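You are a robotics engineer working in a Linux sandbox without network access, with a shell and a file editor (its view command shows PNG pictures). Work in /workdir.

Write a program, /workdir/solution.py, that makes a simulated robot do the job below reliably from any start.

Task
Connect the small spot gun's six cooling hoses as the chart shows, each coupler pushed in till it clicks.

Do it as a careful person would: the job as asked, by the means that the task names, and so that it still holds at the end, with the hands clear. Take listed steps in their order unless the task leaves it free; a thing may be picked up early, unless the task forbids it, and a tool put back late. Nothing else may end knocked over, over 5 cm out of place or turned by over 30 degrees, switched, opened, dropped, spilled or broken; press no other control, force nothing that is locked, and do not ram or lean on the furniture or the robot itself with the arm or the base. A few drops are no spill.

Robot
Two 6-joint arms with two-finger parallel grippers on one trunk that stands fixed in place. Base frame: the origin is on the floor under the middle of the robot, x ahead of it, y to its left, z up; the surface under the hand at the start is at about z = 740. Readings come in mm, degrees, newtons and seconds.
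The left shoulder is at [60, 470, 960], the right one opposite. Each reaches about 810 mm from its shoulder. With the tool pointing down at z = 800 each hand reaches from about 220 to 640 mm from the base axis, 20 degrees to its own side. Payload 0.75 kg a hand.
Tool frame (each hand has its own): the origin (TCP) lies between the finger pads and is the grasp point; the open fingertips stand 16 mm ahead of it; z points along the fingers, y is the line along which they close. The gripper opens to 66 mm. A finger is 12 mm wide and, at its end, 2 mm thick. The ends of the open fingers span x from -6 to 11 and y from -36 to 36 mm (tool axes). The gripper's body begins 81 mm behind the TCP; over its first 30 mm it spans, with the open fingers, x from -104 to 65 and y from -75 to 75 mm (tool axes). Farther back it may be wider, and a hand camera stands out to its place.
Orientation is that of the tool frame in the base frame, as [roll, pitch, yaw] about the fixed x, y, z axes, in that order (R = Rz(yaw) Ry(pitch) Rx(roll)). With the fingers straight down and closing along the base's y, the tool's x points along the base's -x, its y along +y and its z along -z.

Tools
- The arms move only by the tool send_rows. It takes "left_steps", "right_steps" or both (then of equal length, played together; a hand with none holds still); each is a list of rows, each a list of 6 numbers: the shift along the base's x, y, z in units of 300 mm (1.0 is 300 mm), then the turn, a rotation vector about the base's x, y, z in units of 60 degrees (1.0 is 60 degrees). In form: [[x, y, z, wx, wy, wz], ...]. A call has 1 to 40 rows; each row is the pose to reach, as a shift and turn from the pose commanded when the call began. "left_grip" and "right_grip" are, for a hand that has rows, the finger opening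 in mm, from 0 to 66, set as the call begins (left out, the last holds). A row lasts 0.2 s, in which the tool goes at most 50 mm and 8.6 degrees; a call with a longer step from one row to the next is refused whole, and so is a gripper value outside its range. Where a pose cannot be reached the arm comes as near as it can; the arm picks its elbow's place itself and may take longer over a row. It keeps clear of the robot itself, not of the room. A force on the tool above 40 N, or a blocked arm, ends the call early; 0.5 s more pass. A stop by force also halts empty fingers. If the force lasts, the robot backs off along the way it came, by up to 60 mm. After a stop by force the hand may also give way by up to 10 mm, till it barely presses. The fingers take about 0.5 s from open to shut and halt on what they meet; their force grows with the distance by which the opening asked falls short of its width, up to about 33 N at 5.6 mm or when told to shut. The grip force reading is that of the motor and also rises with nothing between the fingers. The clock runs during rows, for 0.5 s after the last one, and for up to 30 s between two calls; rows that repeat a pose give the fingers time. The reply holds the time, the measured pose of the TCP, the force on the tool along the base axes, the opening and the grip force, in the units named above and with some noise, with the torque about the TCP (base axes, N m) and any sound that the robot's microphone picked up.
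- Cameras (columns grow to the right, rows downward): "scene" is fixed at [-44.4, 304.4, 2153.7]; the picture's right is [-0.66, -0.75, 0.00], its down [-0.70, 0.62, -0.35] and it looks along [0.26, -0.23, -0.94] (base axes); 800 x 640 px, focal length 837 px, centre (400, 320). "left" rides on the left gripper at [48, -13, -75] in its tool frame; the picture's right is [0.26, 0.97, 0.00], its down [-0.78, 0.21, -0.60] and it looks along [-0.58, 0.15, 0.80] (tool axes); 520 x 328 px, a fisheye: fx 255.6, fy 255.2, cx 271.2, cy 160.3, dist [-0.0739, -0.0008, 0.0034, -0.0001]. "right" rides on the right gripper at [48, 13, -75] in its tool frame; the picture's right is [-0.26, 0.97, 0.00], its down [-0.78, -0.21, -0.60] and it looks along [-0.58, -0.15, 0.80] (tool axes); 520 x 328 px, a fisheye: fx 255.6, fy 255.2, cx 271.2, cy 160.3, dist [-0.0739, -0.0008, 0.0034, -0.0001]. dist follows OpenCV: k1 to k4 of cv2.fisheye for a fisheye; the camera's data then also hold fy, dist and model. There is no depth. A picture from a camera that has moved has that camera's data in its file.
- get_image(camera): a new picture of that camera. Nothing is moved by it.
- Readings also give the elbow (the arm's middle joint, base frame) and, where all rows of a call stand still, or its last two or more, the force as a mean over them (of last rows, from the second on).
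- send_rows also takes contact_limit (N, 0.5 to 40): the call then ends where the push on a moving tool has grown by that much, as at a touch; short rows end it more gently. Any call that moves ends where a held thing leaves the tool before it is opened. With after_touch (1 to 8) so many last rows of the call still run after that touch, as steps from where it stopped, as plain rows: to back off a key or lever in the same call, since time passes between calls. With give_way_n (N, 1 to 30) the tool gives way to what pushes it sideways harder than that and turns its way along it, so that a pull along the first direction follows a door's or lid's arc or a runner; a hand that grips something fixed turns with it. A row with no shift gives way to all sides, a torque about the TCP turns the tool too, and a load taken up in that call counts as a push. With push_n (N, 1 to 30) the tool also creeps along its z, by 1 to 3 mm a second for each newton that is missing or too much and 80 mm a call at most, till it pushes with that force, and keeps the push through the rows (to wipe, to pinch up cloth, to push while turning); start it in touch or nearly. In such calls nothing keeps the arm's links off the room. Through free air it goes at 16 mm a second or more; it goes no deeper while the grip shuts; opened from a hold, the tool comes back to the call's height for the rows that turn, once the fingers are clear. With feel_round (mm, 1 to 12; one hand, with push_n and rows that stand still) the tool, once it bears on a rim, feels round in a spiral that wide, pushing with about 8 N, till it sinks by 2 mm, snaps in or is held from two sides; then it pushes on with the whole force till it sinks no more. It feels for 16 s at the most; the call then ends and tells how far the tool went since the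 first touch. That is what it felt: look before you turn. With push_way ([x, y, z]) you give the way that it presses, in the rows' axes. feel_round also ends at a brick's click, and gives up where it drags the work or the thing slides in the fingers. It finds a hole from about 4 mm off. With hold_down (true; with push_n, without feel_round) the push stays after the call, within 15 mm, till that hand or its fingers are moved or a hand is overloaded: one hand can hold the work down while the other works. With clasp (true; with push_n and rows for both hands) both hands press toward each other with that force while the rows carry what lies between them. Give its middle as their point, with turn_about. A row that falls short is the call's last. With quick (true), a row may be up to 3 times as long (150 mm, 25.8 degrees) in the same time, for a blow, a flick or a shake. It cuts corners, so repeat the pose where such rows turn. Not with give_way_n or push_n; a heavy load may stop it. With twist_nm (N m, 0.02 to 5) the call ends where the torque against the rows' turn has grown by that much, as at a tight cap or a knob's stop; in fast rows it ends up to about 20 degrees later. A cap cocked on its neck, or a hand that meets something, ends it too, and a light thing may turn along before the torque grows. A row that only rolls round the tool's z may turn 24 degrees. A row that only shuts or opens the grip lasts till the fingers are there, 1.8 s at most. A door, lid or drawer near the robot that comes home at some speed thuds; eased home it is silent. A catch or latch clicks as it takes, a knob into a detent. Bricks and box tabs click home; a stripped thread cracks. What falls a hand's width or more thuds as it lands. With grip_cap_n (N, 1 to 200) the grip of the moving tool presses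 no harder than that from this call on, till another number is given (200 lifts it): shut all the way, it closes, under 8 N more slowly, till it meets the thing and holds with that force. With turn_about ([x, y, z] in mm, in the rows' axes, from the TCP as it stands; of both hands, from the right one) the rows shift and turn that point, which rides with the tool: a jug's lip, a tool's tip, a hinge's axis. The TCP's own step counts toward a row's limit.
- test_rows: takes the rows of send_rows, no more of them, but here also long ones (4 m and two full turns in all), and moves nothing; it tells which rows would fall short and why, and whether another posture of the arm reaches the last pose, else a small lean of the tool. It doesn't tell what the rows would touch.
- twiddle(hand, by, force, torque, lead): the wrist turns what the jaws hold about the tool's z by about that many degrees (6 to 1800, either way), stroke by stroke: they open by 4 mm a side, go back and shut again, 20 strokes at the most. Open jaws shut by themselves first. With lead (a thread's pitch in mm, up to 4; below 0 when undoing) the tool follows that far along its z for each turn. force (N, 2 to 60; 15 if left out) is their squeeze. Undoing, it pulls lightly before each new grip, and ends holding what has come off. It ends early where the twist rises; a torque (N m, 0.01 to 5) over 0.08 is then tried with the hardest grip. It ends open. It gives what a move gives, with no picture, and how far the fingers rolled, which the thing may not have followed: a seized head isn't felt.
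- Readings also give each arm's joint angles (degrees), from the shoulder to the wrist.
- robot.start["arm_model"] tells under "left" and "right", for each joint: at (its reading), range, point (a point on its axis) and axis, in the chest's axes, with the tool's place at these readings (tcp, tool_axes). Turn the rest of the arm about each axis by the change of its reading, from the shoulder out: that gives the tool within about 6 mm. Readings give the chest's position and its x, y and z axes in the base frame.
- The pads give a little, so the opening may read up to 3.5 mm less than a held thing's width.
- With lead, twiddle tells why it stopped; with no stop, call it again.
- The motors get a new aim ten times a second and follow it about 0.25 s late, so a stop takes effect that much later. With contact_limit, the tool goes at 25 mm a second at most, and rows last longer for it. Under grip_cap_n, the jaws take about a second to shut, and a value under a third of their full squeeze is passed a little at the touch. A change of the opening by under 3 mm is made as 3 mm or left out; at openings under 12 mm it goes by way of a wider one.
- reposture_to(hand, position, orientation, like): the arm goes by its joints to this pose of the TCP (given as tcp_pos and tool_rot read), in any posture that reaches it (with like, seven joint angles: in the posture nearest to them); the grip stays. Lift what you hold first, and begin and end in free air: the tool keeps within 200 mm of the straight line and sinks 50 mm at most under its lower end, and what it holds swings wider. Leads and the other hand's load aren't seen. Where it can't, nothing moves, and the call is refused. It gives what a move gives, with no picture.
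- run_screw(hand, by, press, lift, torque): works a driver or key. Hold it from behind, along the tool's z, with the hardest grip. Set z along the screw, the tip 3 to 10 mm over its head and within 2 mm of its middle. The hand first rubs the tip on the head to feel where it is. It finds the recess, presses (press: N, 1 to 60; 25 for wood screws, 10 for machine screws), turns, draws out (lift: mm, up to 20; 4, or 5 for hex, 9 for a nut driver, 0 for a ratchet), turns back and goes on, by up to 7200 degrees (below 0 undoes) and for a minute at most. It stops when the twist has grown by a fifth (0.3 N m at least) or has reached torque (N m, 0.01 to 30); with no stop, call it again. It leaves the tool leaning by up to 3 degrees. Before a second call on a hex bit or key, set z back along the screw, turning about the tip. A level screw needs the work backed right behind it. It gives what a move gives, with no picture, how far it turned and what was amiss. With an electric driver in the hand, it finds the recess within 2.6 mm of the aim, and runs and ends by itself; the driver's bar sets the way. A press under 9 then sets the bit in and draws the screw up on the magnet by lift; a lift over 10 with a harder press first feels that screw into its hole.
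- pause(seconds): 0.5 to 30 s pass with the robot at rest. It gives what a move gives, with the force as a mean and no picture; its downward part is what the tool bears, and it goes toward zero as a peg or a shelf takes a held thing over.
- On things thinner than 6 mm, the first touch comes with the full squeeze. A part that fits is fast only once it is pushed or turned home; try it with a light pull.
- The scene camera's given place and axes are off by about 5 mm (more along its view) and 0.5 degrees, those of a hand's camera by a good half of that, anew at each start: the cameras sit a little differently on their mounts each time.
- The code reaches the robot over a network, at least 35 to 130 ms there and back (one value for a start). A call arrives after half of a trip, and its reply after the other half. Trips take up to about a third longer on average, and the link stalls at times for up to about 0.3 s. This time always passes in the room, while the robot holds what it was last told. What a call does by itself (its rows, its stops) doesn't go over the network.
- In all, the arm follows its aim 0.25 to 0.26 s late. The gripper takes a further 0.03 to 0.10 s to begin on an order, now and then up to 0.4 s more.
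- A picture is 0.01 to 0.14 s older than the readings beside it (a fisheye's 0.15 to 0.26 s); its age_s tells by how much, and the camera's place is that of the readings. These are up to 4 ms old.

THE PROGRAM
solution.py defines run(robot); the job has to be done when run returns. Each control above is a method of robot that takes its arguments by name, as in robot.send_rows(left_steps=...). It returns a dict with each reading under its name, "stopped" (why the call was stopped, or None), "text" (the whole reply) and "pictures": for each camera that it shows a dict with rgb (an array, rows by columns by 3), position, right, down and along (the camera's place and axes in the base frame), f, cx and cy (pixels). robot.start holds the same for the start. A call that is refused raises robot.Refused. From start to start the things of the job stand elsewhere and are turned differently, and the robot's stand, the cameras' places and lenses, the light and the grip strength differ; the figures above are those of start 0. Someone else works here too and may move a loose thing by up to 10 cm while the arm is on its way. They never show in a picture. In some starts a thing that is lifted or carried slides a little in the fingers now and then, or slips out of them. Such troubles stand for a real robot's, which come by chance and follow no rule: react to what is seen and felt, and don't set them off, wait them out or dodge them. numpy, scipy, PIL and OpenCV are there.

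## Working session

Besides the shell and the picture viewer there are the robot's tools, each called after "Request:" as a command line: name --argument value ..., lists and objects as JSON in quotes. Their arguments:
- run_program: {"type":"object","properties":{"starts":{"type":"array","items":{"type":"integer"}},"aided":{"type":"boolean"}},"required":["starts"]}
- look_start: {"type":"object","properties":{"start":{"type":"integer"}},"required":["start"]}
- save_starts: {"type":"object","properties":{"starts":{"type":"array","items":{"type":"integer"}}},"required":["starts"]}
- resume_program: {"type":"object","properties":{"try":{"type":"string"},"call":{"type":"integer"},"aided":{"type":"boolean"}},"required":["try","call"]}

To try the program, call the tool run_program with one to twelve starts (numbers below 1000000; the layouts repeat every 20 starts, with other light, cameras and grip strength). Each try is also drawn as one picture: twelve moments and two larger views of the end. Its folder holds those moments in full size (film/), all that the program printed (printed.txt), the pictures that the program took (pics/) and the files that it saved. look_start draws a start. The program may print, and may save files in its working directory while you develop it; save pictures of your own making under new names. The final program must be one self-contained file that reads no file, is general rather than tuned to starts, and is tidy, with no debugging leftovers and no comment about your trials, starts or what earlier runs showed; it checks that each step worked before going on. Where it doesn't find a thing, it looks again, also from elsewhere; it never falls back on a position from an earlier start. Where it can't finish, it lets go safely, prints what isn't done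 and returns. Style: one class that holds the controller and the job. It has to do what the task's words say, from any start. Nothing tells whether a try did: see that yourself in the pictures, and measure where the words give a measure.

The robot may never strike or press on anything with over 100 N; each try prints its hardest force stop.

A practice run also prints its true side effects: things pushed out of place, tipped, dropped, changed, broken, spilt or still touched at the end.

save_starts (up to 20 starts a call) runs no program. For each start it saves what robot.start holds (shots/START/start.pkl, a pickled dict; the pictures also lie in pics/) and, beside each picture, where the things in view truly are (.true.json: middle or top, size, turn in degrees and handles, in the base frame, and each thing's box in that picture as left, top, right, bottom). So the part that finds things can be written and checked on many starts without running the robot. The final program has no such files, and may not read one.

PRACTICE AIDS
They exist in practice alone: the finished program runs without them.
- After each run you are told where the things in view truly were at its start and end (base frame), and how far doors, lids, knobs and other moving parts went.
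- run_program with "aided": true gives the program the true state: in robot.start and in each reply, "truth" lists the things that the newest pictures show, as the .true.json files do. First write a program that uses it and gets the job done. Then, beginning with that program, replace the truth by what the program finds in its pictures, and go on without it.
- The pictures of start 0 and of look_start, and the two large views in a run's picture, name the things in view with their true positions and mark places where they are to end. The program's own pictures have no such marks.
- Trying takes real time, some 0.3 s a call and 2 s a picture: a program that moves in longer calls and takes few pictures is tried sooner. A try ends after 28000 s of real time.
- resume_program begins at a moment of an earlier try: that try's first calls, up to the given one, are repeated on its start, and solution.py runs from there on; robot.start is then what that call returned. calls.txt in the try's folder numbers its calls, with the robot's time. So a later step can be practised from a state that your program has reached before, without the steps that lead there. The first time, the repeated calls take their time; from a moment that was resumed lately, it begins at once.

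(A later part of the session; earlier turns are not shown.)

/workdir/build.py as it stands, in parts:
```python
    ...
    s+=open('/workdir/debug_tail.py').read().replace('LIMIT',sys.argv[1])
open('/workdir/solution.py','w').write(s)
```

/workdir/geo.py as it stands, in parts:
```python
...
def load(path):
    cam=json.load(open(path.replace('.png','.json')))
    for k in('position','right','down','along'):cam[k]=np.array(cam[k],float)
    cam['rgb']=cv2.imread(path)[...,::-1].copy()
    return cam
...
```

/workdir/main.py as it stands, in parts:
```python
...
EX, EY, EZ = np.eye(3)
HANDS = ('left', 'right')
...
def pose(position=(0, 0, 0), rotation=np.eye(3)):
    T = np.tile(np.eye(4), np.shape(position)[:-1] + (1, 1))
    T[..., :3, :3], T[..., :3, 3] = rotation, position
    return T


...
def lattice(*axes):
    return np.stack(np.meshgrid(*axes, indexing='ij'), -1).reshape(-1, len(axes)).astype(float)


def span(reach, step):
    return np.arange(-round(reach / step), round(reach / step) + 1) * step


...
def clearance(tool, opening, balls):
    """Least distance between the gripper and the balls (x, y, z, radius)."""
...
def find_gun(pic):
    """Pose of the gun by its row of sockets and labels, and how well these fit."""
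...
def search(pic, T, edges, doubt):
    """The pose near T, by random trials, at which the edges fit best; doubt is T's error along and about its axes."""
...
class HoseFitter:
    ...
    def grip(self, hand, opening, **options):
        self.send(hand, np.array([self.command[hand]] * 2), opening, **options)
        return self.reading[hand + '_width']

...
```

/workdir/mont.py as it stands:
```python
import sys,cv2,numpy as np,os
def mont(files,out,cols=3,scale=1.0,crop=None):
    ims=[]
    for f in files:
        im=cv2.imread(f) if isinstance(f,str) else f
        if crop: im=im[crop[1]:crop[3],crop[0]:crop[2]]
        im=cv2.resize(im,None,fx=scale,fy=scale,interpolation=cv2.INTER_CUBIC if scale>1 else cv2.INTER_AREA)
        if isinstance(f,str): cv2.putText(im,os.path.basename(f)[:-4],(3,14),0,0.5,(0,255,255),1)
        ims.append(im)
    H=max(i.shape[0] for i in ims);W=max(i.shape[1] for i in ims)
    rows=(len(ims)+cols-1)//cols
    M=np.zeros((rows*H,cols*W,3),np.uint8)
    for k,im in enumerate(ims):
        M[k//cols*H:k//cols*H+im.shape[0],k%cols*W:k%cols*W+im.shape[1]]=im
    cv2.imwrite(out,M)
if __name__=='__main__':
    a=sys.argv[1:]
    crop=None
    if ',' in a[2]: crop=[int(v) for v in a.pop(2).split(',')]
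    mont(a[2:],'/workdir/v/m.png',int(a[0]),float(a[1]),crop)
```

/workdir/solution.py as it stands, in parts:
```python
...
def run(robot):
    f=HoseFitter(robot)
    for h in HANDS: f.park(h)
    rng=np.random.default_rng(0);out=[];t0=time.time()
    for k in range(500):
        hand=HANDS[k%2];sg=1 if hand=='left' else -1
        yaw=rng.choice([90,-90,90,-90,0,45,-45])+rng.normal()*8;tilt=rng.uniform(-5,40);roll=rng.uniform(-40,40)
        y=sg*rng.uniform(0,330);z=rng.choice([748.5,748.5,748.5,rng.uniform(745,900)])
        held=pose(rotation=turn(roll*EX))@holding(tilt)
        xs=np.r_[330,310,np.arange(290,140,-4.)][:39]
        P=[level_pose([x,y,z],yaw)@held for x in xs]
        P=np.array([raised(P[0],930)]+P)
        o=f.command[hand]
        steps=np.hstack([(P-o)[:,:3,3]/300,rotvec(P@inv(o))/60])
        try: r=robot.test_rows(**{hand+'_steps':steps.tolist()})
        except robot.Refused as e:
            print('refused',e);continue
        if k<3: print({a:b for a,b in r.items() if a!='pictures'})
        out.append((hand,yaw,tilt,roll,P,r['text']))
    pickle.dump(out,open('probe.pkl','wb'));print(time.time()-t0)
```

Request:
run_program --starts '[0]'

```text
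start 0: the program ran to its end; ended at 40 s after 502 calls; force stops 0; side effects: none; picture: runs/019_start0/film.png
truly, at the start (base frame, mm): blue cooling hose middle [222.0, -67.0, 745.0]; blue hose coupler middle [222.0, 183.0, 748.0], turned 0.0 degrees; blue hose coupler middle [221.0, -317.0, 748.0], turned 0.0 degrees; blue cooling hose middle [270.0, 31.0, 745.0]; blue hose coupler middle [269.0, 281.0, 748.0], turned 0.0 degrees; blue hose coupler middle [271.0, -220.0, 748.0], turned 0.0 degrees; blue cooling hose middle [326.0, -33.0, 745.0]; blue hose coupler middle [322.0, 217.0, 748.0], turned 1.0 degrees; blue hose coupler middle [330.0, -283.0, 748.0], turned 1.0 degrees; red cooling hose middle [348.0, 70.0, 745.0]; red hose coupler middle [349.0, 320.0, 748.0], turned 0.0 degrees; red hose coupler middle [348.0, -180.0, 748.0], turned 0.0 degrees; red cooling hose middle [399.0, -112.0, 747.0]; red hose coupler middle [468.0, 127.0, 749.0], turned -110.0 degrees; red hose coupler middle [356.0, -358.0, 748.0], turned -7.0 degrees; red cooling hose middle [429.0, 132.0, 745.0]
truly, at the end (base frame, mm): blue cooling hose middle [222.0, -67.0, 745.0]; blue hose coupler middle [222.0, 183.0, 748.0], turned 0.0 degrees; blue hose coupler middle [221.0, -317.0, 748.0], turned 0.0 degrees; blue cooling hose middle [270.0, 31.0, 745.0]; blue hose coupler middle [269.0, 281.0, 748.0], turned 0.0 degrees; blue hose coupler middle [271.0, -220.0, 748.0], turned 0.0 degrees; blue cooling hose middle [326.0, -33.0, 745.0]; blue hose coupler middle [322.0, 217.0, 748.0], turned 1.0 degrees; blue hose coupler middle [330.0, -283.0, 748.0], turned 1.0 degrees; red cooling hose middle [348.0, 70.0, 745.0]; red hose coupler middle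 [349.0, 320.0, 748.0], turned 0.0 degrees; red hose coupler middle [348.0, -180.0, 748.0], turned 0.0 degrees; red cooling hose middle [399.0, -112.0, 747.0]; red hose coupler middle [468.0, 127.0, 749.0], turned -110.0 degrees; red hose coupler middle [356.0, -358.0, 748.0], turned -7.0 degrees; red cooling hose middle [429.0, 132.0, 745.0]
{'stopped': None, 'text': "left hand would fall short: row 10, 11, 12, 13, 14, 15, 16, 17, 18, 19, 20, 21, 22, 23, 24, 25, 26, 27, 28, 29, 30, 31, 32, 33, 34, 35, 36, 37, 38, 39, 40 (row 10: the arm would meet the robot's body; short by 5.0 mm and 0.0 degrees; no clear posture reaches the last pose from here)", 'left hand would fall short': "row 10, 11, 12, 13, 14, 15, 16, 17, 18, 19, 20, 21, 22, 23, 24, 25, 26, 27, 28, 29, 30, 31, 32, 33, 34, 35, 36, 37, 38, 39, 40 (row 10: the arm would meet the robot's body; short by 5.0 mm and 0.0 degrees; no clear posture reaches the last pose from here)"}
{'stopped': None, 'text': 'right hand would fall short: row 2, 3, 4, 5, 6, 7, 8, 9, 10, 11, 12, 13, 14, 15, 16, 17, 18, 19, 20, 21, 22, 23, 24, 25, 26, 27, 28, 29, 30, 31, 32, 33, 34, 35, 36, 37, 38, 39, 40 (row 2: joint 6 at its end (1 is at the shoulder); short by 165.0 mm and 0.0 degrees; no clear posture reaches the last pose from here)', 'right hand would fall short': 'row 2, 3, 4, 5, 6, 7, 8, 9, 10, 11, 12, 13, 14, 15, 16, 17, 18, 19, 20, 21, 22, 23, 24, 25, 26, 27, 28, 29, 30, 31, 32, 33, 34, 35, 36, 37, 38, 39, 40 (row 2: joint 6 at its end (1 is at the shoulder); short by 165.0 mm and 0.0 degrees; no clear posture reaches the last pose from here)'}
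{'stopped': None, 'text': 'left hand would fall short: row 2, 3, 4, 5, 6, 7, 8, 9, 10, 11, 12, 13, 14, 15, 16, 17, 18, 19, 20, 21, 22, 23, 24, 25, 26, 27, 28, 29, 30, 31, 32, 33, 34, 35, 36, 37, 38, 39, 40 (row 2: joint 6 at its end (1 is at the shoulder); short by 30.0 mm and 0.0 degrees; no clear posture reaches the last pose from here)', 'left hand would fall short': 'row 2, 3, 4, 5, 6, 7, 8, 9, 10, 11, 12, 13, 14, 15, 16, 17, 18, 19, 20, 21, 22, 23, 24, 25, 26, 27, 28, 29, 30, 31, 32, 33, 34, 35, 36, 37, 38, 39, 40 (row 2: joint 6 at its end (1 is at the shoulder); short by 30.0 mm and 0.0 degrees; no clear posture reaches the last pose from here)'}
124.0684425830841
```

```bash
cd /workdir; cat > t14.py <<'E'
import pickle,re,numpy as np,collections
from main import *
np.set_printoptions(precision=1,suppress=True,linewidth=200)
D=pickle.load(open('runs/019_start0/probe.pkl','rb'))
c=collections.Counter();B=[]
for hand,yaw,tilt,roll,P,t in D:
    m=re.search(r'\(row (\d+): ([^;]+);',t)
    c[m[2] if m else t]+=1
    if m and 'body' in m[2] and int(m[1])>2: B.append((hand,yaw,tilt,roll,P[int(m[1])-1]))
print(c)
pickle.dump(B,open('B.pkl','wb'))
for h,yaw,tilt,roll,T in sorted(B,key=lambda b:b[3]*np.sign(b[1])):
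    if abs(abs(yaw)-90)<10 and T[2,3]<765: print(h[0],round(yaw),round(tilt),round(roll),T[:3,3],'z',(T[:3,2]*100).round())
E
python3 t14.py
```

```text
Counter({"the arm would meet the robot's body": 348, 'joint 6 at its end (1 is at the shoulder)': 82, 'every row is in reach': 38, 'joint 5 at its end (1 is at the shoulder)': 22, "the arm can't take that pose from this posture": 8, 'joint 4 at its end (1 is at the shoulder)': 1, 'the arm is stretched': 1})
r 82 26 -40 [ 280.5 -263.1  759.1] z [ 63.  36. -69.]
r 89 25 -39 [281.3 -50.9 759.2] z [ 57.  42. -70.]
l -95 3 38 [282.1 294.3 758.4] z [ 60. -11. -79.]
r 87 -2 -38 [ 283.  -120.5  757.9] z [ 61.  -6. -79.]
r 93 23 -34 [282.5 -85.9 759.9] z [ 50.  41. -76.]
l -87 32 32 [282.4  82.  761.6] z [ 48. -50. -72.]
r 98 -4 -30 [ 283.6 -217.2  758.5] z [ 50.   1. -86.]
l -91 6 29 [283.8 250.6 759.7] z [ 48. -11. -87.]
l -86 11 29 [283.6 154.4 760.2] z [ 48. -17. -86.]
r 86 -5 -25 [ 281.6 -133.2  758.8] z [ 42. -11. -90.]
r 85 -4 -25 [281.6 -74.3 758.9] z [ 42. -11. -90.]
l -83 1 24 [281.5 141.  759.8] z [ 40.   2. -92.]
r 96 10 -20 [ 273.4 -239.5  760.9] z [ 32.  21. -92.]
l -96 14 20 [273.6 165.6 761.2] z [ 30. -27. -91.]
r 93 12 -17 [ 270.2 -319.8  761.4] z [ 27.  23. -94.]
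l 88 -3 -16 [270.9  37.1 759.7] z [ 28.  -6. -96.]
l -87 11 15 [270.5 325.9 761.3] z [ 27. -17. -95.]
r 94 30 -15 [262.9 -96.3 761.7] z [ 19.  51. -84.]
l -97 3 14 [266.6 117.3 760.6] z [ 23.  -8. -97.]
l -93 5 13 [263.   67.3 760.9] z [ 22. -10. -97.]
l 87 26 -12 [266.9 296.6 762. ] z [ 21.  43. -88.]
l 89 37 -11 [263.2 179.1 761.4] z [ 17.  60. -78.]
l 87 27 -10 [263.3  63.9 762. ] z [ 18.  45. -87.]
r 92 24 -8 [ 252.4 -309.2  762.2] z [ 10.  41. -90.]
l 87 17 -7 [260.1  84.5 762.1] z [ 14.  28. -95.]
l -82 0 7 [257.  246.  760.5] z [ 13.   2. -99.]
r -84 24 7 [ 263.8 -307.8  762.2] z [ 16. -39. -91.]
r -82 15 7 [ 260.2 -142.1  762. ] z [ 15. -24. -96.]
l -99 -1 6 [256.   94.7 760.4] z [ 11.  -0. -99.]
l 85 17 -6 [260.4 202.4 762.1] z [ 12.  29. -95.]
l -92 36 6 [252.9  45.7 761.7] z [  7. -59. -80.]
l -93 32 5 [249.2  48.3 762. ] z [  5. -53. -85.]
r 86 6 -3 [ 237.5 -304.3  761.4] z [  5.  10. -99.]
l 83 16 -2 [257.2 117.4 762.1] z [  7.  26. -96.]
l 99 17 -2 [245.9  83.  762.2] z [ -1.  29. -96.]
l -91 8 0 [230.   30.8 761.5] z [ -0. -14. -99.]
r 92 11 0 [ 230.1 -232.8  761.9] z [ -1.  20. -98.]
r -81 29 -1 [ 257.1 -265.2  762.2] z [  7. -48. -87.]
r 80 23 2 [ 237.8 -179.7  762.3] z [  3.  38. -92.]
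r -85 2 -2 [234.7 -30.4 760.8] z [  -3.   -3. -100.]
l -98 37 -2 [235.8 304.8 761.7] z [-11. -59. -80.]
r -89 9 -3 [ 230.6 -120.1  761.6] z [ -4. -16. -99.]
l 95 35 3 [243.3 145.4 761.8] z [ -8.  57. -82.]
l -82 13 -3 [234.5 282.9 761.9] z [ -1. -22. -98.]
l -94 27 -3 [239.2 173.3 762.2] z [ -8. -45. -89.]
r -86 20 -3 [ 234.6 -324.9  762.2] z [ -3. -35. -94.]
l -99 25 -4 [231.6  41.1 762.3] z [-12. -41. -91.]
l 88 23 4 [246.8 187.6 762.3] z [ -5.  40. -92.]
l 95 -3 4 [230.4  13.8 760.2] z [  -7.   -5. -100.]
r -87 6 -5 [ 231.2 -175.4  761.4] z [ -8. -12. -99.]
r -81 20 -5 [ 234.6 -213.3  762.2] z [ -3. -34. -94.]
r 87 -4 5 [227.3 -58.  759.9] z [ -9.  -7. -99.]
l -87 39 -6 [242.8 286.7 760.2] z [ -5. -64. -77.]
l -88 21 -6 [227.3 221.1 762.2] z [ -9. -36. -93.]
r -87 32 -8 [243.6 -89.2 761.9] z [-10. -53. -84.]
l 85 -2 8 [228.1  52.7 764.8] z [-14.  -3. -99.]
r 84 23 8 [ 231.5 -130.3  762.2] z [ -9.  40. -91.]
l -87 14 -8 [227.9  68.  761.9] z [-13. -25. -96.]
r -99 34 -9 [ 233.3 -268.3  761.8] z [-21. -53. -82.]
r -87 40 -9 [ 243.5 -154.4  761.3] z [ -9. -64. -76.]
r 89 0 10 [ 224.2 -132.8  760.4] z [-17.   0. -98.]
r -82 26 -10 [ 231.7 -184.3  762.1] z [-10. -45. -89.]
l -97 5 -11 [224.2  89.2 761. ] z [-20.  -7. -98.]
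l 92 16 12 [220.9 109.9 761.8] z [-21.  27. -94.]
r 93 32 12 [221.3 -89.8 761.7] z [-20.  53. -82.]
r 84 -1 12 [221.  -86.4 760.1] z [-21.  -0. -98.]
l -98 12 -13 [221.1 310.6 761.6] z [-25. -18. -95.]
l -96 11 -13 [221.1 213.3 761.5] z [-24. -18. -95.]
l -99 24 -14 [217.9 283.2 761.9] z [-27. -37. -89.]
r -95 30 -16 [ 222.3 -143.2  761.7] z [-28. -47. -84.]
l -98 17 -16 [218.   90.1 761.7] z [-30. -26. -92.]
r 98 19 16 [ 218.2 -324.9  761.7] z [-31.  29. -91.]
l -82 14 -18 [221.9 172.6 761.4] z [-26. -28. -93.]
l 87 23 18 [222.  216.6 761.6] z [-26.  40. -88.]
r 91 -2 18 [217.5 -24.4 759.7] z [-31.  -4. -95.]
l -87 10 -19 [218.2  62.2 761. ] z [-30. -19. -93.]
l -88 31 -20 [222.4 105.  761.3] z [-27. -53. -80.]
l -89 37 -21 [222.5  98.9 760.8] z [-27. -61. -75.]
l -86 33 -21 [222.2  48.2 761.1] z [-26. -56. -78.]
l -91 13 -21 [214.9 112.2 761.1] z [-35. -22. -91.]
r 89 32 21 [ 218.8 -127.9  761.1] z [-30.  54. -79.]
l -97 21 -22 [211.5 221.8 761.3] z [-39. -31. -87.]
r -93 11 -22 [ 215.1 -239.3  760.8] z [-38. -17. -91.]
l -90 -3 -23 [210.5 153.  759.2] z [-39.   6. -92.]
r -91 -4 -24 [ 214.6 -195.9  759. ] z [-41.   7. -91.]
r -97 26 -24 [ 212.4 -315.8  761. ] z [-42. -39. -82.]
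r 93 36 25 [216.  -37.  760.5] z [-37.  57. -73.]
l 98 35 26 [213.  150.5 760.5] z [-43.  52. -74.]
r 83 36 26 [ 222.6 -292.1  760.4] z [-28.  63. -73.]
r -97 2 -26 [ 211.  -282.2  759.6] z [-44.   2. -90.]
r 90 10 27 [212.  -26.3 760.3] z [-44.  18. -88.]
l 96 8 28 [211.9 142.2 760. ] z [-47.   8. -88.]
r 81 34 28 [ 222.8 -200.4  760.4] z [-29.  61. -73.]
l -81 20 -28 [215.8 203.7 760.7] z [-38. -40. -83.]
l -88 31 -28 [216.1 119.7 760.5] z [-38. -53. -76.]
r -99 -1 -29 [ 211.  -194.2  758.9] z [-47.  10. -88.]
r 89 0 29 [ 211.9 -231.7  759.1] z [-48.   0. -88.]
l -88 17 -29 [212.6 239.8 760.4] z [-45. -31. -84.]
l -99 30 -30 [213.9 230.6 760.3] z [-51. -42. -75.]
l 91 2 30 [212.2 298.3 763.2] z [-50.   3. -86.]
l -91 25 -32 [213.4  91.5 760.2] z [-49. -41. -77.]
r 98 36 32 [ 214.2 -273.9  759.7] z [-50.  53. -68.]
l -84 4 -33 [213.2 198.5 759.1] z [-54. -13. -83.]
l -84 7 -34 [213.4 225.  759.3] z [-54. -19. -82.]
r -82 -3 -36 [ 213.4 -152.   757.8] z [-59.  -2. -80.]
l -88 -2 -37 [213.2 178.2 758. ] z [-60.   1. -80.]
l -88 12 -37 [214.1  81.3 759.2] z [-58. -24. -78.]
l 91 7 38 [214.  234.8 758.7] z [-62.  11. -78.]
r 84 29 38 [ 213.7 -255.1  759.2] z [-49.  54. -68.]
r 83 4 39 [ 214.1 -315.8  758.3] z [-61.  14. -78.]
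r -92 9 -39 [ 214.2 -300.   758.8] z [-62. -13. -77.]
l 96 1 39 [213.4 185.6 758. ] z [-63.  -5. -77.]
```

```bash
cd /workdir; cat > t15.py <<'E'
import pickle,re,numpy as np,json,glob
from main import *
from scipy.optimize import least_squares
np.set_printoptions(precision=1,suppress=True,linewidth=200)
B=pickle.load(open('B.pkl','rb'))
T=np.array([b[4] for b in B]);T[:,0,3]+=4  # last good
def dist(p,X0,Z0):
    a,b=p[...,0]-X0,p[...,2]-Z0
    return np.hypot(np.maximum(a,0),np.maximum(b,0))+np.minimum(np.maximum(a,b),0)
def model(v,T):
    S=v[2:].reshape(-1,4);S=np.vstack([S,S*[1,-1,1,1]])
    p=np.einsum('nij,kj->nki',T[:,:3,:3],S[:,:3])+T[:,None,:3,3]
    return (dist(p,v[0],v[1])-abs(S[:,3])).min(1)
rng=np.random.default_rng(0)
for n in (2,3,4,5):
    best=None
    for k in range(40):
        v=np.r_[160,830,np.column_stack([rng.normal(0,20,n),rng.uniform(0,50,n),rng.uniform(-150,10,n),rng.uniform(20,60,n)]).ravel()]
        r=least_squares(lambda v:np.r_[model(v,T),.01*(v[0]-160)],v,loss='soft_l1',f_scale=2,max_nfev=60)
        if best is None or r.cost<best.cost: best=r
    e=model(best.x,T);print(n,best.cost,np.percentile(abs(e),[50,90,99]),best.x[:2],best.x[2:].reshape(-1,4))
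for s in range(20):
    J=json.load(open(f'shots/{s}/pics/000_scene.true.json'))
    J=J['things'] if isinstance(J,dict) and 'things' in J else J
    if s==0: print(str(J)[:600])
E
python3 t15.py
```

```text
2 1978.0112826968032 [ 2.9  9.3 18. ] [160.8 815.4] [[ 11.1 -34.5   9.   22.4]
 [ -3.2  16.2 -80.1  74.3]]
3 1230.0479797488185 [ 2.1  6.4 11.4] [163.8 817. ] [[  8.7  55.3 -82.7  36. ]
 [ 76.8  20.7 -76.6  -3.5]
 [  5.   29.9 -14.3  36.2]]
4 812.7076257787479 [1.4 4.5 8.9] [165.2 821.1] [[ 12.   65.  -86.1  24.8]
 [ 17.9  47.1 -43.   25.3]
 [ 66.   -0.  -80.4  11.9]
 [  9.5  34.7   9.3  17.4]]
5 706.4023074043871 [1.1 4.4 8.9] [163.8 820.4] [[ 12.4  66.  -86.1  25.3]
 [ 10.2  34.9   9.5  18.5]
 [ 26.3  56.3 -45.6  16.1]
 [ 63.3  -0.  -80.1  15.8]
 [-16.8  24.5 -40.6  46.6]]
[{'name': 'blue cooling hose', 'centre': [222.0, -67.0, 745.0], 'corners': [[221.0, -292.0, 748.0], [222.0, 158.0, 748.0], [222.0, 158.0, 748.0], [221.0, -292.0, 748.0]], 'top_z': 748.0, 'box': [369, 288, 558, 452]}, {'name': 'blue hose coupler', 'centre': [222.0, 183.0, 748.0], 'size': [17.0, 17.0, 54.0], 'yaw': 0.0, 'tilt': 90, 'foot_top_z': [740.0, 757.0], 'box': [344, 448, 372, 473]}, {'name': 'blue hose coupler', 'centre': [221.0, -317.0, 748.0], 'size': [17.0, 17.0, 54.0], 'yaw': 0.0, 'tilt': 90, 'foot_top_z': [740.0, 757.0], 'box': [554, 270, 578, 292]}, {'name': 'blue cooling hose', 'c
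```

```bash
cd /workdir; cat > t16.py <<'E'
import pickle,numpy as np,json
from main import *
from geo import load
np.set_printoptions(precision=0,suppress=True,linewidth=200)
for s in range(20):
    J=json.load(open(f'shots/{s}/pics/000_scene.true.json'))
    g,sc=find_gun(load(f'shots/{s}/pics/000_scene.png'))
    H=[t for t in J if t['name'].endswith('hose')]
    print(s,g[:2,3],[ (t['name'][0],int(t['centre'][0]),int(t['centre'][1])) for t in sorted(H,key=lambda t:t['centre'][0])], set(t['name'] for t in J if 'hose' not in t['name']))
E
python3 t16.py
python3 - <<'E'
s=open('/workdir/solution.py').read()
s=s.replace("    rng=np.random.default_rng(0);out","    for h in HANDS: f.grip(h,26)\n    rng=np.random.default_rng(1);out").replace("range(500)","range(700)").replace("if k<3:","if k<0:").replace("np.r_[330,310,np.arange(290,140,-4.)][:39]","np.r_[320,300,np.arange(280,140,-3.)][:39]")
open('/workdir/solution.py','w').write(s)
E
```

```text
Traceback (most recent call last):
  File "/workdir/t16.py", line 8, in <module>
    H=[t for t in J if t['name'].endswith('hose')]
                       ~^^^^^^^^
TypeError: string indices must be integers, not 'str'
```

Request:
run_program --starts '[5]'

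```text
start 5: the program ran to its end; ended at 53 s after 704 calls; force stops 0; side effects: none; picture: runs/020_start5/film.png
truly, at the start (base frame, mm): blue cooling hose middle [310.0, -26.0, 749.0]; blue hose coupler middle [389.0, 205.0, 749.0], turned 154.0 degrees; blue hose coupler middle [296.0, -273.0, 748.0], turned 0.0 degrees; blue cooling hose middle [297.0, 171.0, 745.0]; blue hose coupler middle [272.0, 420.0, 748.0], turned 1.0 degrees; blue hose coupler middle [323.0, -77.0, 748.0], turned 3.0 degrees; blue cooling hose middle [351.0, -13.0, 745.0]; blue hose coupler middle [357.0, 237.0, 748.0], turned 6.0 degrees; blue hose coupler middle [347.0, -263.0, 748.0], turned 1.0 degrees; red cooling hose middle [406.0, 184.0, 745.0]; red hose coupler middle [420.0, 434.0, 748.0], turned -2.0 degrees; red hose coupler middle [392.0, -65.0, 748.0], turned -3.0 degrees; red cooling hose middle [471.0, -109.0, 745.0]; red hose coupler middle [486.0, 140.0, 748.0], turned 15.0 degrees; red hose coupler middle [427.0, -355.0, 748.0], turned -12.0 degrees; red cooling hose middle [436.0, -113.0, 747.0]
truly, at the end (base frame, mm): blue cooling hose middle [310.0, -26.0, 749.0]; blue hose coupler middle [389.0, 205.0, 749.0], turned 154.0 degrees; blue hose coupler middle [296.0, -273.0, 748.0], turned 0.0 degrees; blue cooling hose middle [297.0, 171.0, 745.0]; blue hose coupler middle [272.0, 420.0, 748.0], turned 1.0 degrees; blue hose coupler middle [323.0, -77.0, 748.0], turned 3.0 degrees; blue cooling hose middle [351.0, -13.0, 745.0]; blue hose coupler middle [357.0, 237.0, 748.0], turned 6.0 degrees; blue hose coupler middle [347.0, -263.0, 748.0], turned 1.0 degrees; red cooling hose middle [406.0, 184.0, 745.0]; red hose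 coupler middle [420.0, 434.0, 748.0], turned -2.0 degrees; red hose coupler middle [392.0, -65.0, 748.0], turned -3.0 degrees; red cooling hose middle [471.0, -109.0, 745.0]; red hose coupler middle [486.0, 140.0, 748.0], turned 15.0 degrees; red hose coupler middle [427.0, -355.0, 748.0], turned -12.0 degrees; red cooling hose middle [436.0, -113.0, 747.0]
163.51812839508057
```

```bash
cd /workdir; python3 - <<'E'
import json
for s in range(20):
    J=json.load(open(f'shots/{s}/pics/000_scene.true.json'))
    if not isinstance(J,list) or not all(isinstance(t,dict) for t in J): print(s,str(J)[:100]); break
E
sed -i 's/runs\/019_start0/runs\/020_start5/' t14.py; python3 t14.py | awk 'NR==1 || NR%4==0' | cut -c1-200; python3 t15.py | grep -v name
```

```text
0 {'time_s': 0.0, 'things': [{'name': 'blue cooling hose', 'centre': [222.0, -67.0, 745.0], 'corners':
Counter({"the arm would meet the robot's body": 488, 'joint 6 at its end (1 is at the shoulder)': 102, 'every row is in reach': 70, 'joint 5 at its end (1 is at the shoulder)': 23, "the arm can't take
r 97 13 -40 [291.6 -88.4 758.9] z [ 59.  30. -75.]
l -81 28 36 [291.1  83.  759.7] z [ 58. -38. -72.]
r 89 4 -31 [273.5 -88.  759.3] z [ 52.   5. -85.]
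r 90 -5 -24 [ 275.3 -132.7  758.8] z [ 41.  -8. -91.]
r 85 21 -16 [269.9  -8.7 761.7] z [ 29.  33. -90.]
l -93 33 14 [265.1  50.7 761.6] z [ 18. -56. -81.]
l -93 18 12 [265.2 294.5 761.9] z [ 19. -33. -93.]
l -86 9 11 [262.6 116.5 761.4] z [ 20. -14. -97.]
r -83 12 10 [ 265.7 -164.4  761.7] z [ 19. -18. -96.]
l 93 2 -9 [262.9   9.6 760.7] z [ 16.   4. -99.]
r 87 14 -8 [ 257.2 -231.6  761.9] z [ 14.  23. -96.]
l -95 25 6 [255.1  57.7 762.2] z [  5. -43. -90.]
r -87 12 5 [ 257.8 -298.7  761.8] z [ 10. -20. -98.]
l 91 -4 -4 [255.  127.8 760. ] z [   8.   -6. -100.]
l -89 11 3 [252.2 121.6 761.8] z [  6. -19. -98.]
r 94 0 -2 [216.3  -6.5 760.6] z [   3.    0. -100.]
r -91 33 1 [ 249.9 -160.6  762. ] z [  1. -54. -84.]
l 96 13 0 [247.   58.9 761.9] z [ -2.  22. -98.]
l 83 30 2 [252.6 170.7 762.1] z [  3.  50. -86.]
r 94 9 3 [ 211.5 -119.1  761.6] z [ -6.  15. -99.]
l 85 24 5 [247.8 282.2 762.2] z [ -4.  41. -91.]
l -82 26 -7 [244.9   9.2 762.2] z [ -5. -45. -89.]
l 96 -1 8 [209.2  90.1 760.4] z [-14.  -3. -99.]
l 86 24 9 [236.8  80.  762.1] z [-11.  42. -90.]
l -84 16 -10 [210.3 130.  761.9] z [-14. -29. -95.]
r 82 26 13 [ 210.3 -230.7  761.9] z [-14.  46. -88.]
l 90 7 15 [202.3  99.5 761.1] z [-25.  13. -96.]
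l 98 14 17 [200.  101.3 761.4] z [-31.  19. -93.]
l 95 -4 19 [202.2 254.3 759.3] z [-31. -10. -94.]
r -85 14 -20 [ 200.5 -235.3  761.2] z [-31. -27. -91.]
l 82 35 21 [226.6 239.4 760.9] z [-21.  61. -76.]
l -86 28 -24 [201.1 304.1 761.1] z [-33. -49. -81.]
r 97 39 25 [ 196.7 -116.1  760.3] z [-40.  58. -71.]
r -90 19 -27 [196.3 -88.1 760.7] z [-43. -33. -84.]
r 97 33 29 [ 194.5 -296.7  760.3] z [-47.  50. -73.]
r 98 25 30 [ 194.4 -248.1  760.5] z [-50.  35. -79.]
r 83 35 31 [201.9 -69.2 759.9] z [-36.  62. -70.]
l 81 14 33 [194.2 280.1 759.8] z [-49.  32. -81.]
r 84 11 36 [ 194.8 -157.8  759.2] z [-56.  24. -79.]
l -90 7 -39 [192.1 295.5 760.3] z [-63. -12. -77.]
2 3233.5768443820816 [ 2.5 12.1 23.2] [208.1 842. ] [[ -0.1  33.4 -88.8  10.2]
 [  4.4   0.  -19.7   1.6]]
3 1789.6649452778588 [ 2.1  6.4 13.6] [174.8 825.4] [[  8.7  60.6 -81.8  20.1]
 [  4.1  -6.2 -19.3  29.5]
 [ 68.9  13.2 -78.9  -0. ]]
4 1390.796322991168 [ 1.7  5.5 12.1] [175.  827.1] [[ 10.   62.4 -83.2  17.8]
 [ 26.8  36.8 -46.4   5.9]
 [  2.    5.7 -15.5  27.3]
 [ 66.2  -0.  -79.3   2.7]]
5 1306.0247681195785 [ 1.5  5.7 11.5] [168.7 824.4] [[ 19.9  55.2 -89.2  20.6]
 [  0.3  -5.  -17.8  35.5]
 [ 10.1  69.2 -79.8  17.8]
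 [ 29.   39.  -47.    9.6]
 [ 73.5  -0.  -77.3   2.7]]
```

```bash
cd /workdir; cat > t15.py <<'E'
import pickle,re,numpy as np,json,glob
from main import *
from scipy.optimize import least_squares
np.set_printoptions(precision=1,suppress=True,linewidth=200)
T=[];W=[]
for f,w,st in (('runs/019_start0',66,4),('runs/020_start5',26,3)):
    for hand,yaw,tilt,roll,P,t in pickle.load(open(f+'/probe.pkl','rb')):
        m=re.search(r'\(row (\d+): ([^;]+);',t)
        if m and 'body' in m[2] and int(m[1])>4: T.append(pose((st/2+2)*EX)@P[int(m[1])-1]);W.append(w)
T=np.array(T);W=np.array(W)
def dist(p,X0,Z0):
    a,b=p[...,0]-X0,p[...,2]-Z0
    return np.hypot(np.maximum(a,0),np.maximum(b,0))+np.minimum(np.maximum(a,b),0)
def model(v,nf):
    S=v[2:].reshape(-1,4);C=S[None,:,:3]+(np.arange(len(S))<nf)[None,:,None]*W[:,None,None]/2*EY
    C=np.concatenate([C,C*[1,-1,1]],1)
    p=np.einsum('nij,nkj->nki',T[:,:3,:3],C)+T[:,None,:3,3]
    return (dist(p,v[0],v[1])-np.tile(abs(S[:,3]),2)).min(1)
rng=np.random.default_rng(0)
for nf,nb in ((2,2),(2,3),(3,3)):
    best=None;n=nf+nb
    for k in range(25):
        v=np.r_[165,820,np.column_stack([rng.normal(5,30,n),np.r_[rng.uniform(0,15,nf),rng.uniform(0,70,nb)],np.r_[rng.uniform(-60,15,nf),rng.uniform(-110,-70,nb)],rng.uniform(15,30,n)]).ravel()]
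        r=least_squares(lambda v:np.r_[model(v,nf),1*(v[0]-165)],v,loss='soft_l1',f_scale=2,max_nfev=50)
        if best is None or r.cost<best.cost: best=r
    e=model(best.x,nf);print(nf,nb,round(best.cost),np.percentile(e,[1,10,50,90,99]),best.x[:2],'\n',best.x[2:].reshape(-1,4))
pickle.dump((T,W),open('B.pkl','wb'))
for X0,Z0 in ((165,820),(160,815),(170,825)):
    c=[]
    for t,w in zip(T,W):
        balls=np.column_stack([lattice([X0],t[1,3]+span(180,4),np.arange(Z0,740,-8)),np.zeros(91*len(np.arange(Z0,740,-8)))])
        c.append(clearance(t,w,balls))
    print(X0,Z0,np.percentile(c,[1,10,50,90,99]))
E
python3 t15.py; sed -i "s/J=json.load(open(f'shots\/{s}\/pics\/000_scene.true.json'))/J=json.load(open(f'shots\/{s}\/pics\/000_scene.true.json'))['things']/" t16.py; python3 t16.py | cut -c1-170
```

```text
2 2 1701 [-5.7 -3.  -0.1  3.5  7.6] [170.4 826.4] 
 [[ 27.3  24.9 -46.8   8.3]
 [  1.3  -2.1 -13.1  26.6]
 [  9.6  62.4 -87.   22. ]
 [ 67.1   0.  -81.    5.5]]
2 3 1585 [-5.8 -2.9 -0.   3.1  8.1] [170.9 825.8] 
 [[ 25.   22.5 -46.6  10.8]
 [  2.2  -1.5 -11.3  24.8]
 [  6.9  56.8 -90.8  26.3]
 [ 60.8   0.  -81.8  10.4]
 [ 13.4  72.6 -76.8  10.1]]
3 3 1526 [-5.5 -2.9 -0.   3.1  7.1] [172.3 827.5] 
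 [[ 27.7  25.2 -46.6   6. ]
 [  0.7   2.8 -33.7  26.9]
 [  5.6   1.1   5.   12.3]
 [-56.6  -9.3 -64.7   3.1]
 [  8.9  61.2 -87.3  21.1]
 [ 66.9  -0.  -80.6  -3.9]]
165 820 [-31.5 -19.6  -5.7   7.5  13.2]
160 815 [-26.4 -15.1  -1.6  13.2  18.9]
170 825 [-37.  -24.1  -9.8   1.8   7.6]
0 [470.  88.] [('b', 222, -67), ('b', 270, 31), ('b', 326, -33), ('r', 348, 70), ('r', 399, -112), ('r', 429, 132)] set()
1 [496.  94.] [('b', 221, -20), ('b', 287, 53), ('b', 302, -81), ('r', 356, 68), ('r', 398, -69), ('r', 469, 143)] set()
2 [498.  38.] [('b', 262, -101), ('b', 305, 81), ('b', 312, -88), ('r', 384, 109), ('r', 427, -91), ('r', 470, -122)] set()
3 [496.  92.] [('b', 217, -77), ('b', 314, 141), ('r', 346, -44), ('r', 401, 21), ('b', 423, -110), ('r', 443, 140)] set()
4 [493.  99.] [('b', 238, -33), ('b', 255, 111), ('b', 351, -161), ('r', 352, 31), ('r', 372, -71), ('r', 464, 138)] set()
5 [532. 140.] [('b', 297, 171), ('b', 310, -26), ('b', 351, -13), ('r', 406, 184), ('r', 436, -113), ('r', 471, -109)] set()
6 [484. 101.] [('b', 224, -25), ('b', 254, 108), ('r', 312, 45), ('r', 365, -61), ('b', 386, -68), ('r', 416, -24)] set()
7 [488.  90.] [('b', 244, -104), ('b', 272, 108), ('b', 301, -150), ('r', 371, 99), ('r', 468, 13), ('r', 505, -129)] set()
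8 [542. 206.] [('b', 280, -22), ('b', 321, 150), ('r', 427, 209), ('b', 466, -14), ('r', 478, 129), ('r', 495, 150)] set()
9 [484.  93.] [('b', 251, -143), ('b', 253, 56), ('r', 300, 68), ('r', 411, -145), ('r', 441, 103), ('b', 454, -168)] set()
10 [497. 190.] [('b', 250, -7), ('b', 281, 139), ('r', 370, 208), ('b', 403, -49), ('r', 435, 210), ('r', 477, -25)] set()
11 [532.  40.] [('b', 285, -91), ('b', 309, -3), ('b', 360, -57), ('r', 397, 20), ('r', 480, -134), ('r', 488, -43)] set()
12 [482. 146.] [('b', 214, -92), ('b', 272, 83), ('b', 333, -113), ('r', 417, 15), ('r', 422, 187), ('r', 462, 106)] set()
13 [534. 144.] [('b', 267, 95), ('b', 297, -6), ('b', 359, -25), ('r', 458, 149), ('r', 495, 194), ('r', 512, -88)] set()
14 [488.  79.] [('b', 219, 23), ('b', 261, -72), ('b', 302, -53), ('r', 369, -5), ('r', 418, 34), ('r', 426, 120)] set()
15 [481.  88.] [('b', 224, -99), ('b', 267, 35), ('b', 324, -60), ('r', 361, 137), ('r', 433, 79), ('r', 463, -135)] set()
16 [500.  90.] [('b', 237, -56), ('b', 255, -139), ('b', 298, 6), ('r', 342, 73), ('r', 419, -99), ('r', 424, -43)] set()
17 [492.  88.] [('b', 228, 10), ('b', 265, 73), ('b', 305, -71), ('r', 432, 12), ('r', 439, -161), ('r', 462, 125)] set()
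18 [480.  88.] [('b', 216, -39), ('b', 279, 58), ('b', 311, -95), ('r', 408, 142), ('r', 445, 51), ('r', 457, -97)] set()
19 [546. 139.] [('b', 269, 30), ('b', 340, 97), ('r', 386, 44), ('b', 387, -137), ('r', 438, 11), ('r', 477, 103)] set()
```

```bash
cd /workdir; python3 mont.py 3 0.66 runs/018_start5/top{01,02,03,04,05,06,07,08,10,11,12,13,14,15,16,17,18,19,23,24,25}.jpg
```

```text
(no output)
```

View /workdir/v/m.png

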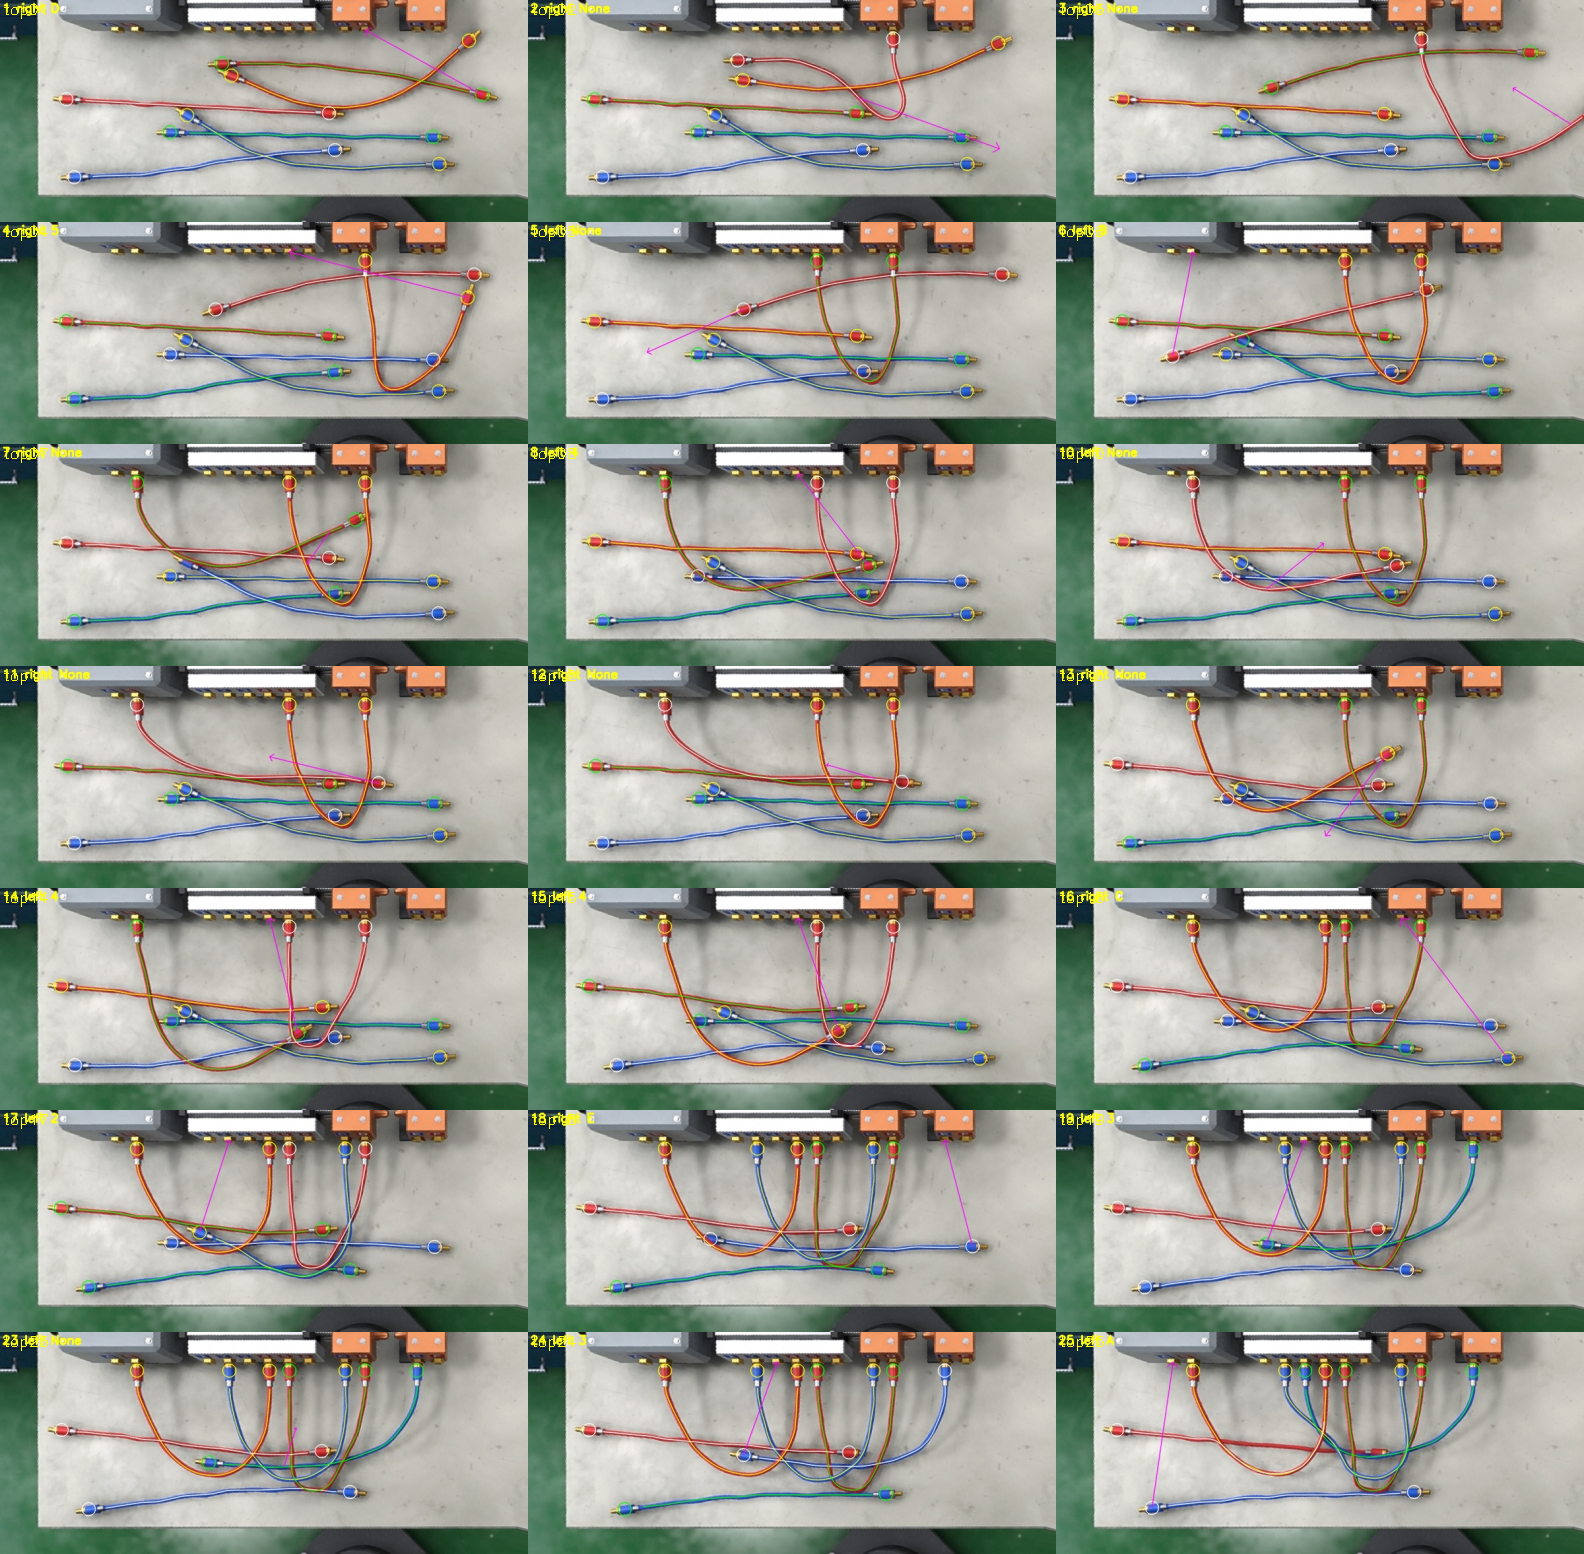

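```bash
cd /workdir; python3 mont.py 3 0.66 runs/018_start9/top{01,02,03,04,05,06,07,08,09}.jpg runs/018_start4/top{06,07,12,13,14,15}.jpg runs/018_start7/top{01,02,03}.jpg; awk '/^== 8 /,/^== 9 /' runs/018_start9/printed.txt | cut -c1-200; ls runs/018_start9 | grep -v '^f[0-9]\|^top\|^state'; ls runs/018_start9/pics | wc -l
```

```text
== 8 t=348 real=534 (48, 'left', 'red', array([416., 358.]), 'yaw', 96, 'behind', 0, 'tilt', 20, 'gc', 9, '->', None, array([ 367.5, -102.5]))
  hover: reg [  2.2 -12.7  -4.5] 0.86 fit [ 2.6 -8.8 -6.9] [-0.   1.   0.2] 0.82
  near: fit [ 2.  -7.4 -5.5] [-0.   1.   0.2] 0.77
   at [3.7 2.7 5. ] [-10.2, 2.4, 5.9]
   at [ 0.1 -1.3  2.2] [-7.6, 1.5, 5.7]
   at [-0.1 -0.7  1.8] [-11.5, 0.8, 5.7]
  width 15.5 33.3
   !! 385.2 left ['heard: thud']
  blue [-13, -13, -4, 0] [[((266, -188), 0.84), ((234, 308), 0.71)], [((283, -385), 0.88)], [((216, 108), 0.85)]] 
  red [-39, -4, 4, 228] [['B', '4'], ['D', '5'], [((476, 193), 0.7)]] 
== 9 t=385 real=623 (56, 'right', 'blue', array([ 283., -385.]), 'yaw', -83, 'behind', 0, 'tilt', 20, 'gc', 0, '->', 'E', 0)
calls.txt
film
film.png
log.pkl
pics
printed.txt
solution.py
190
```

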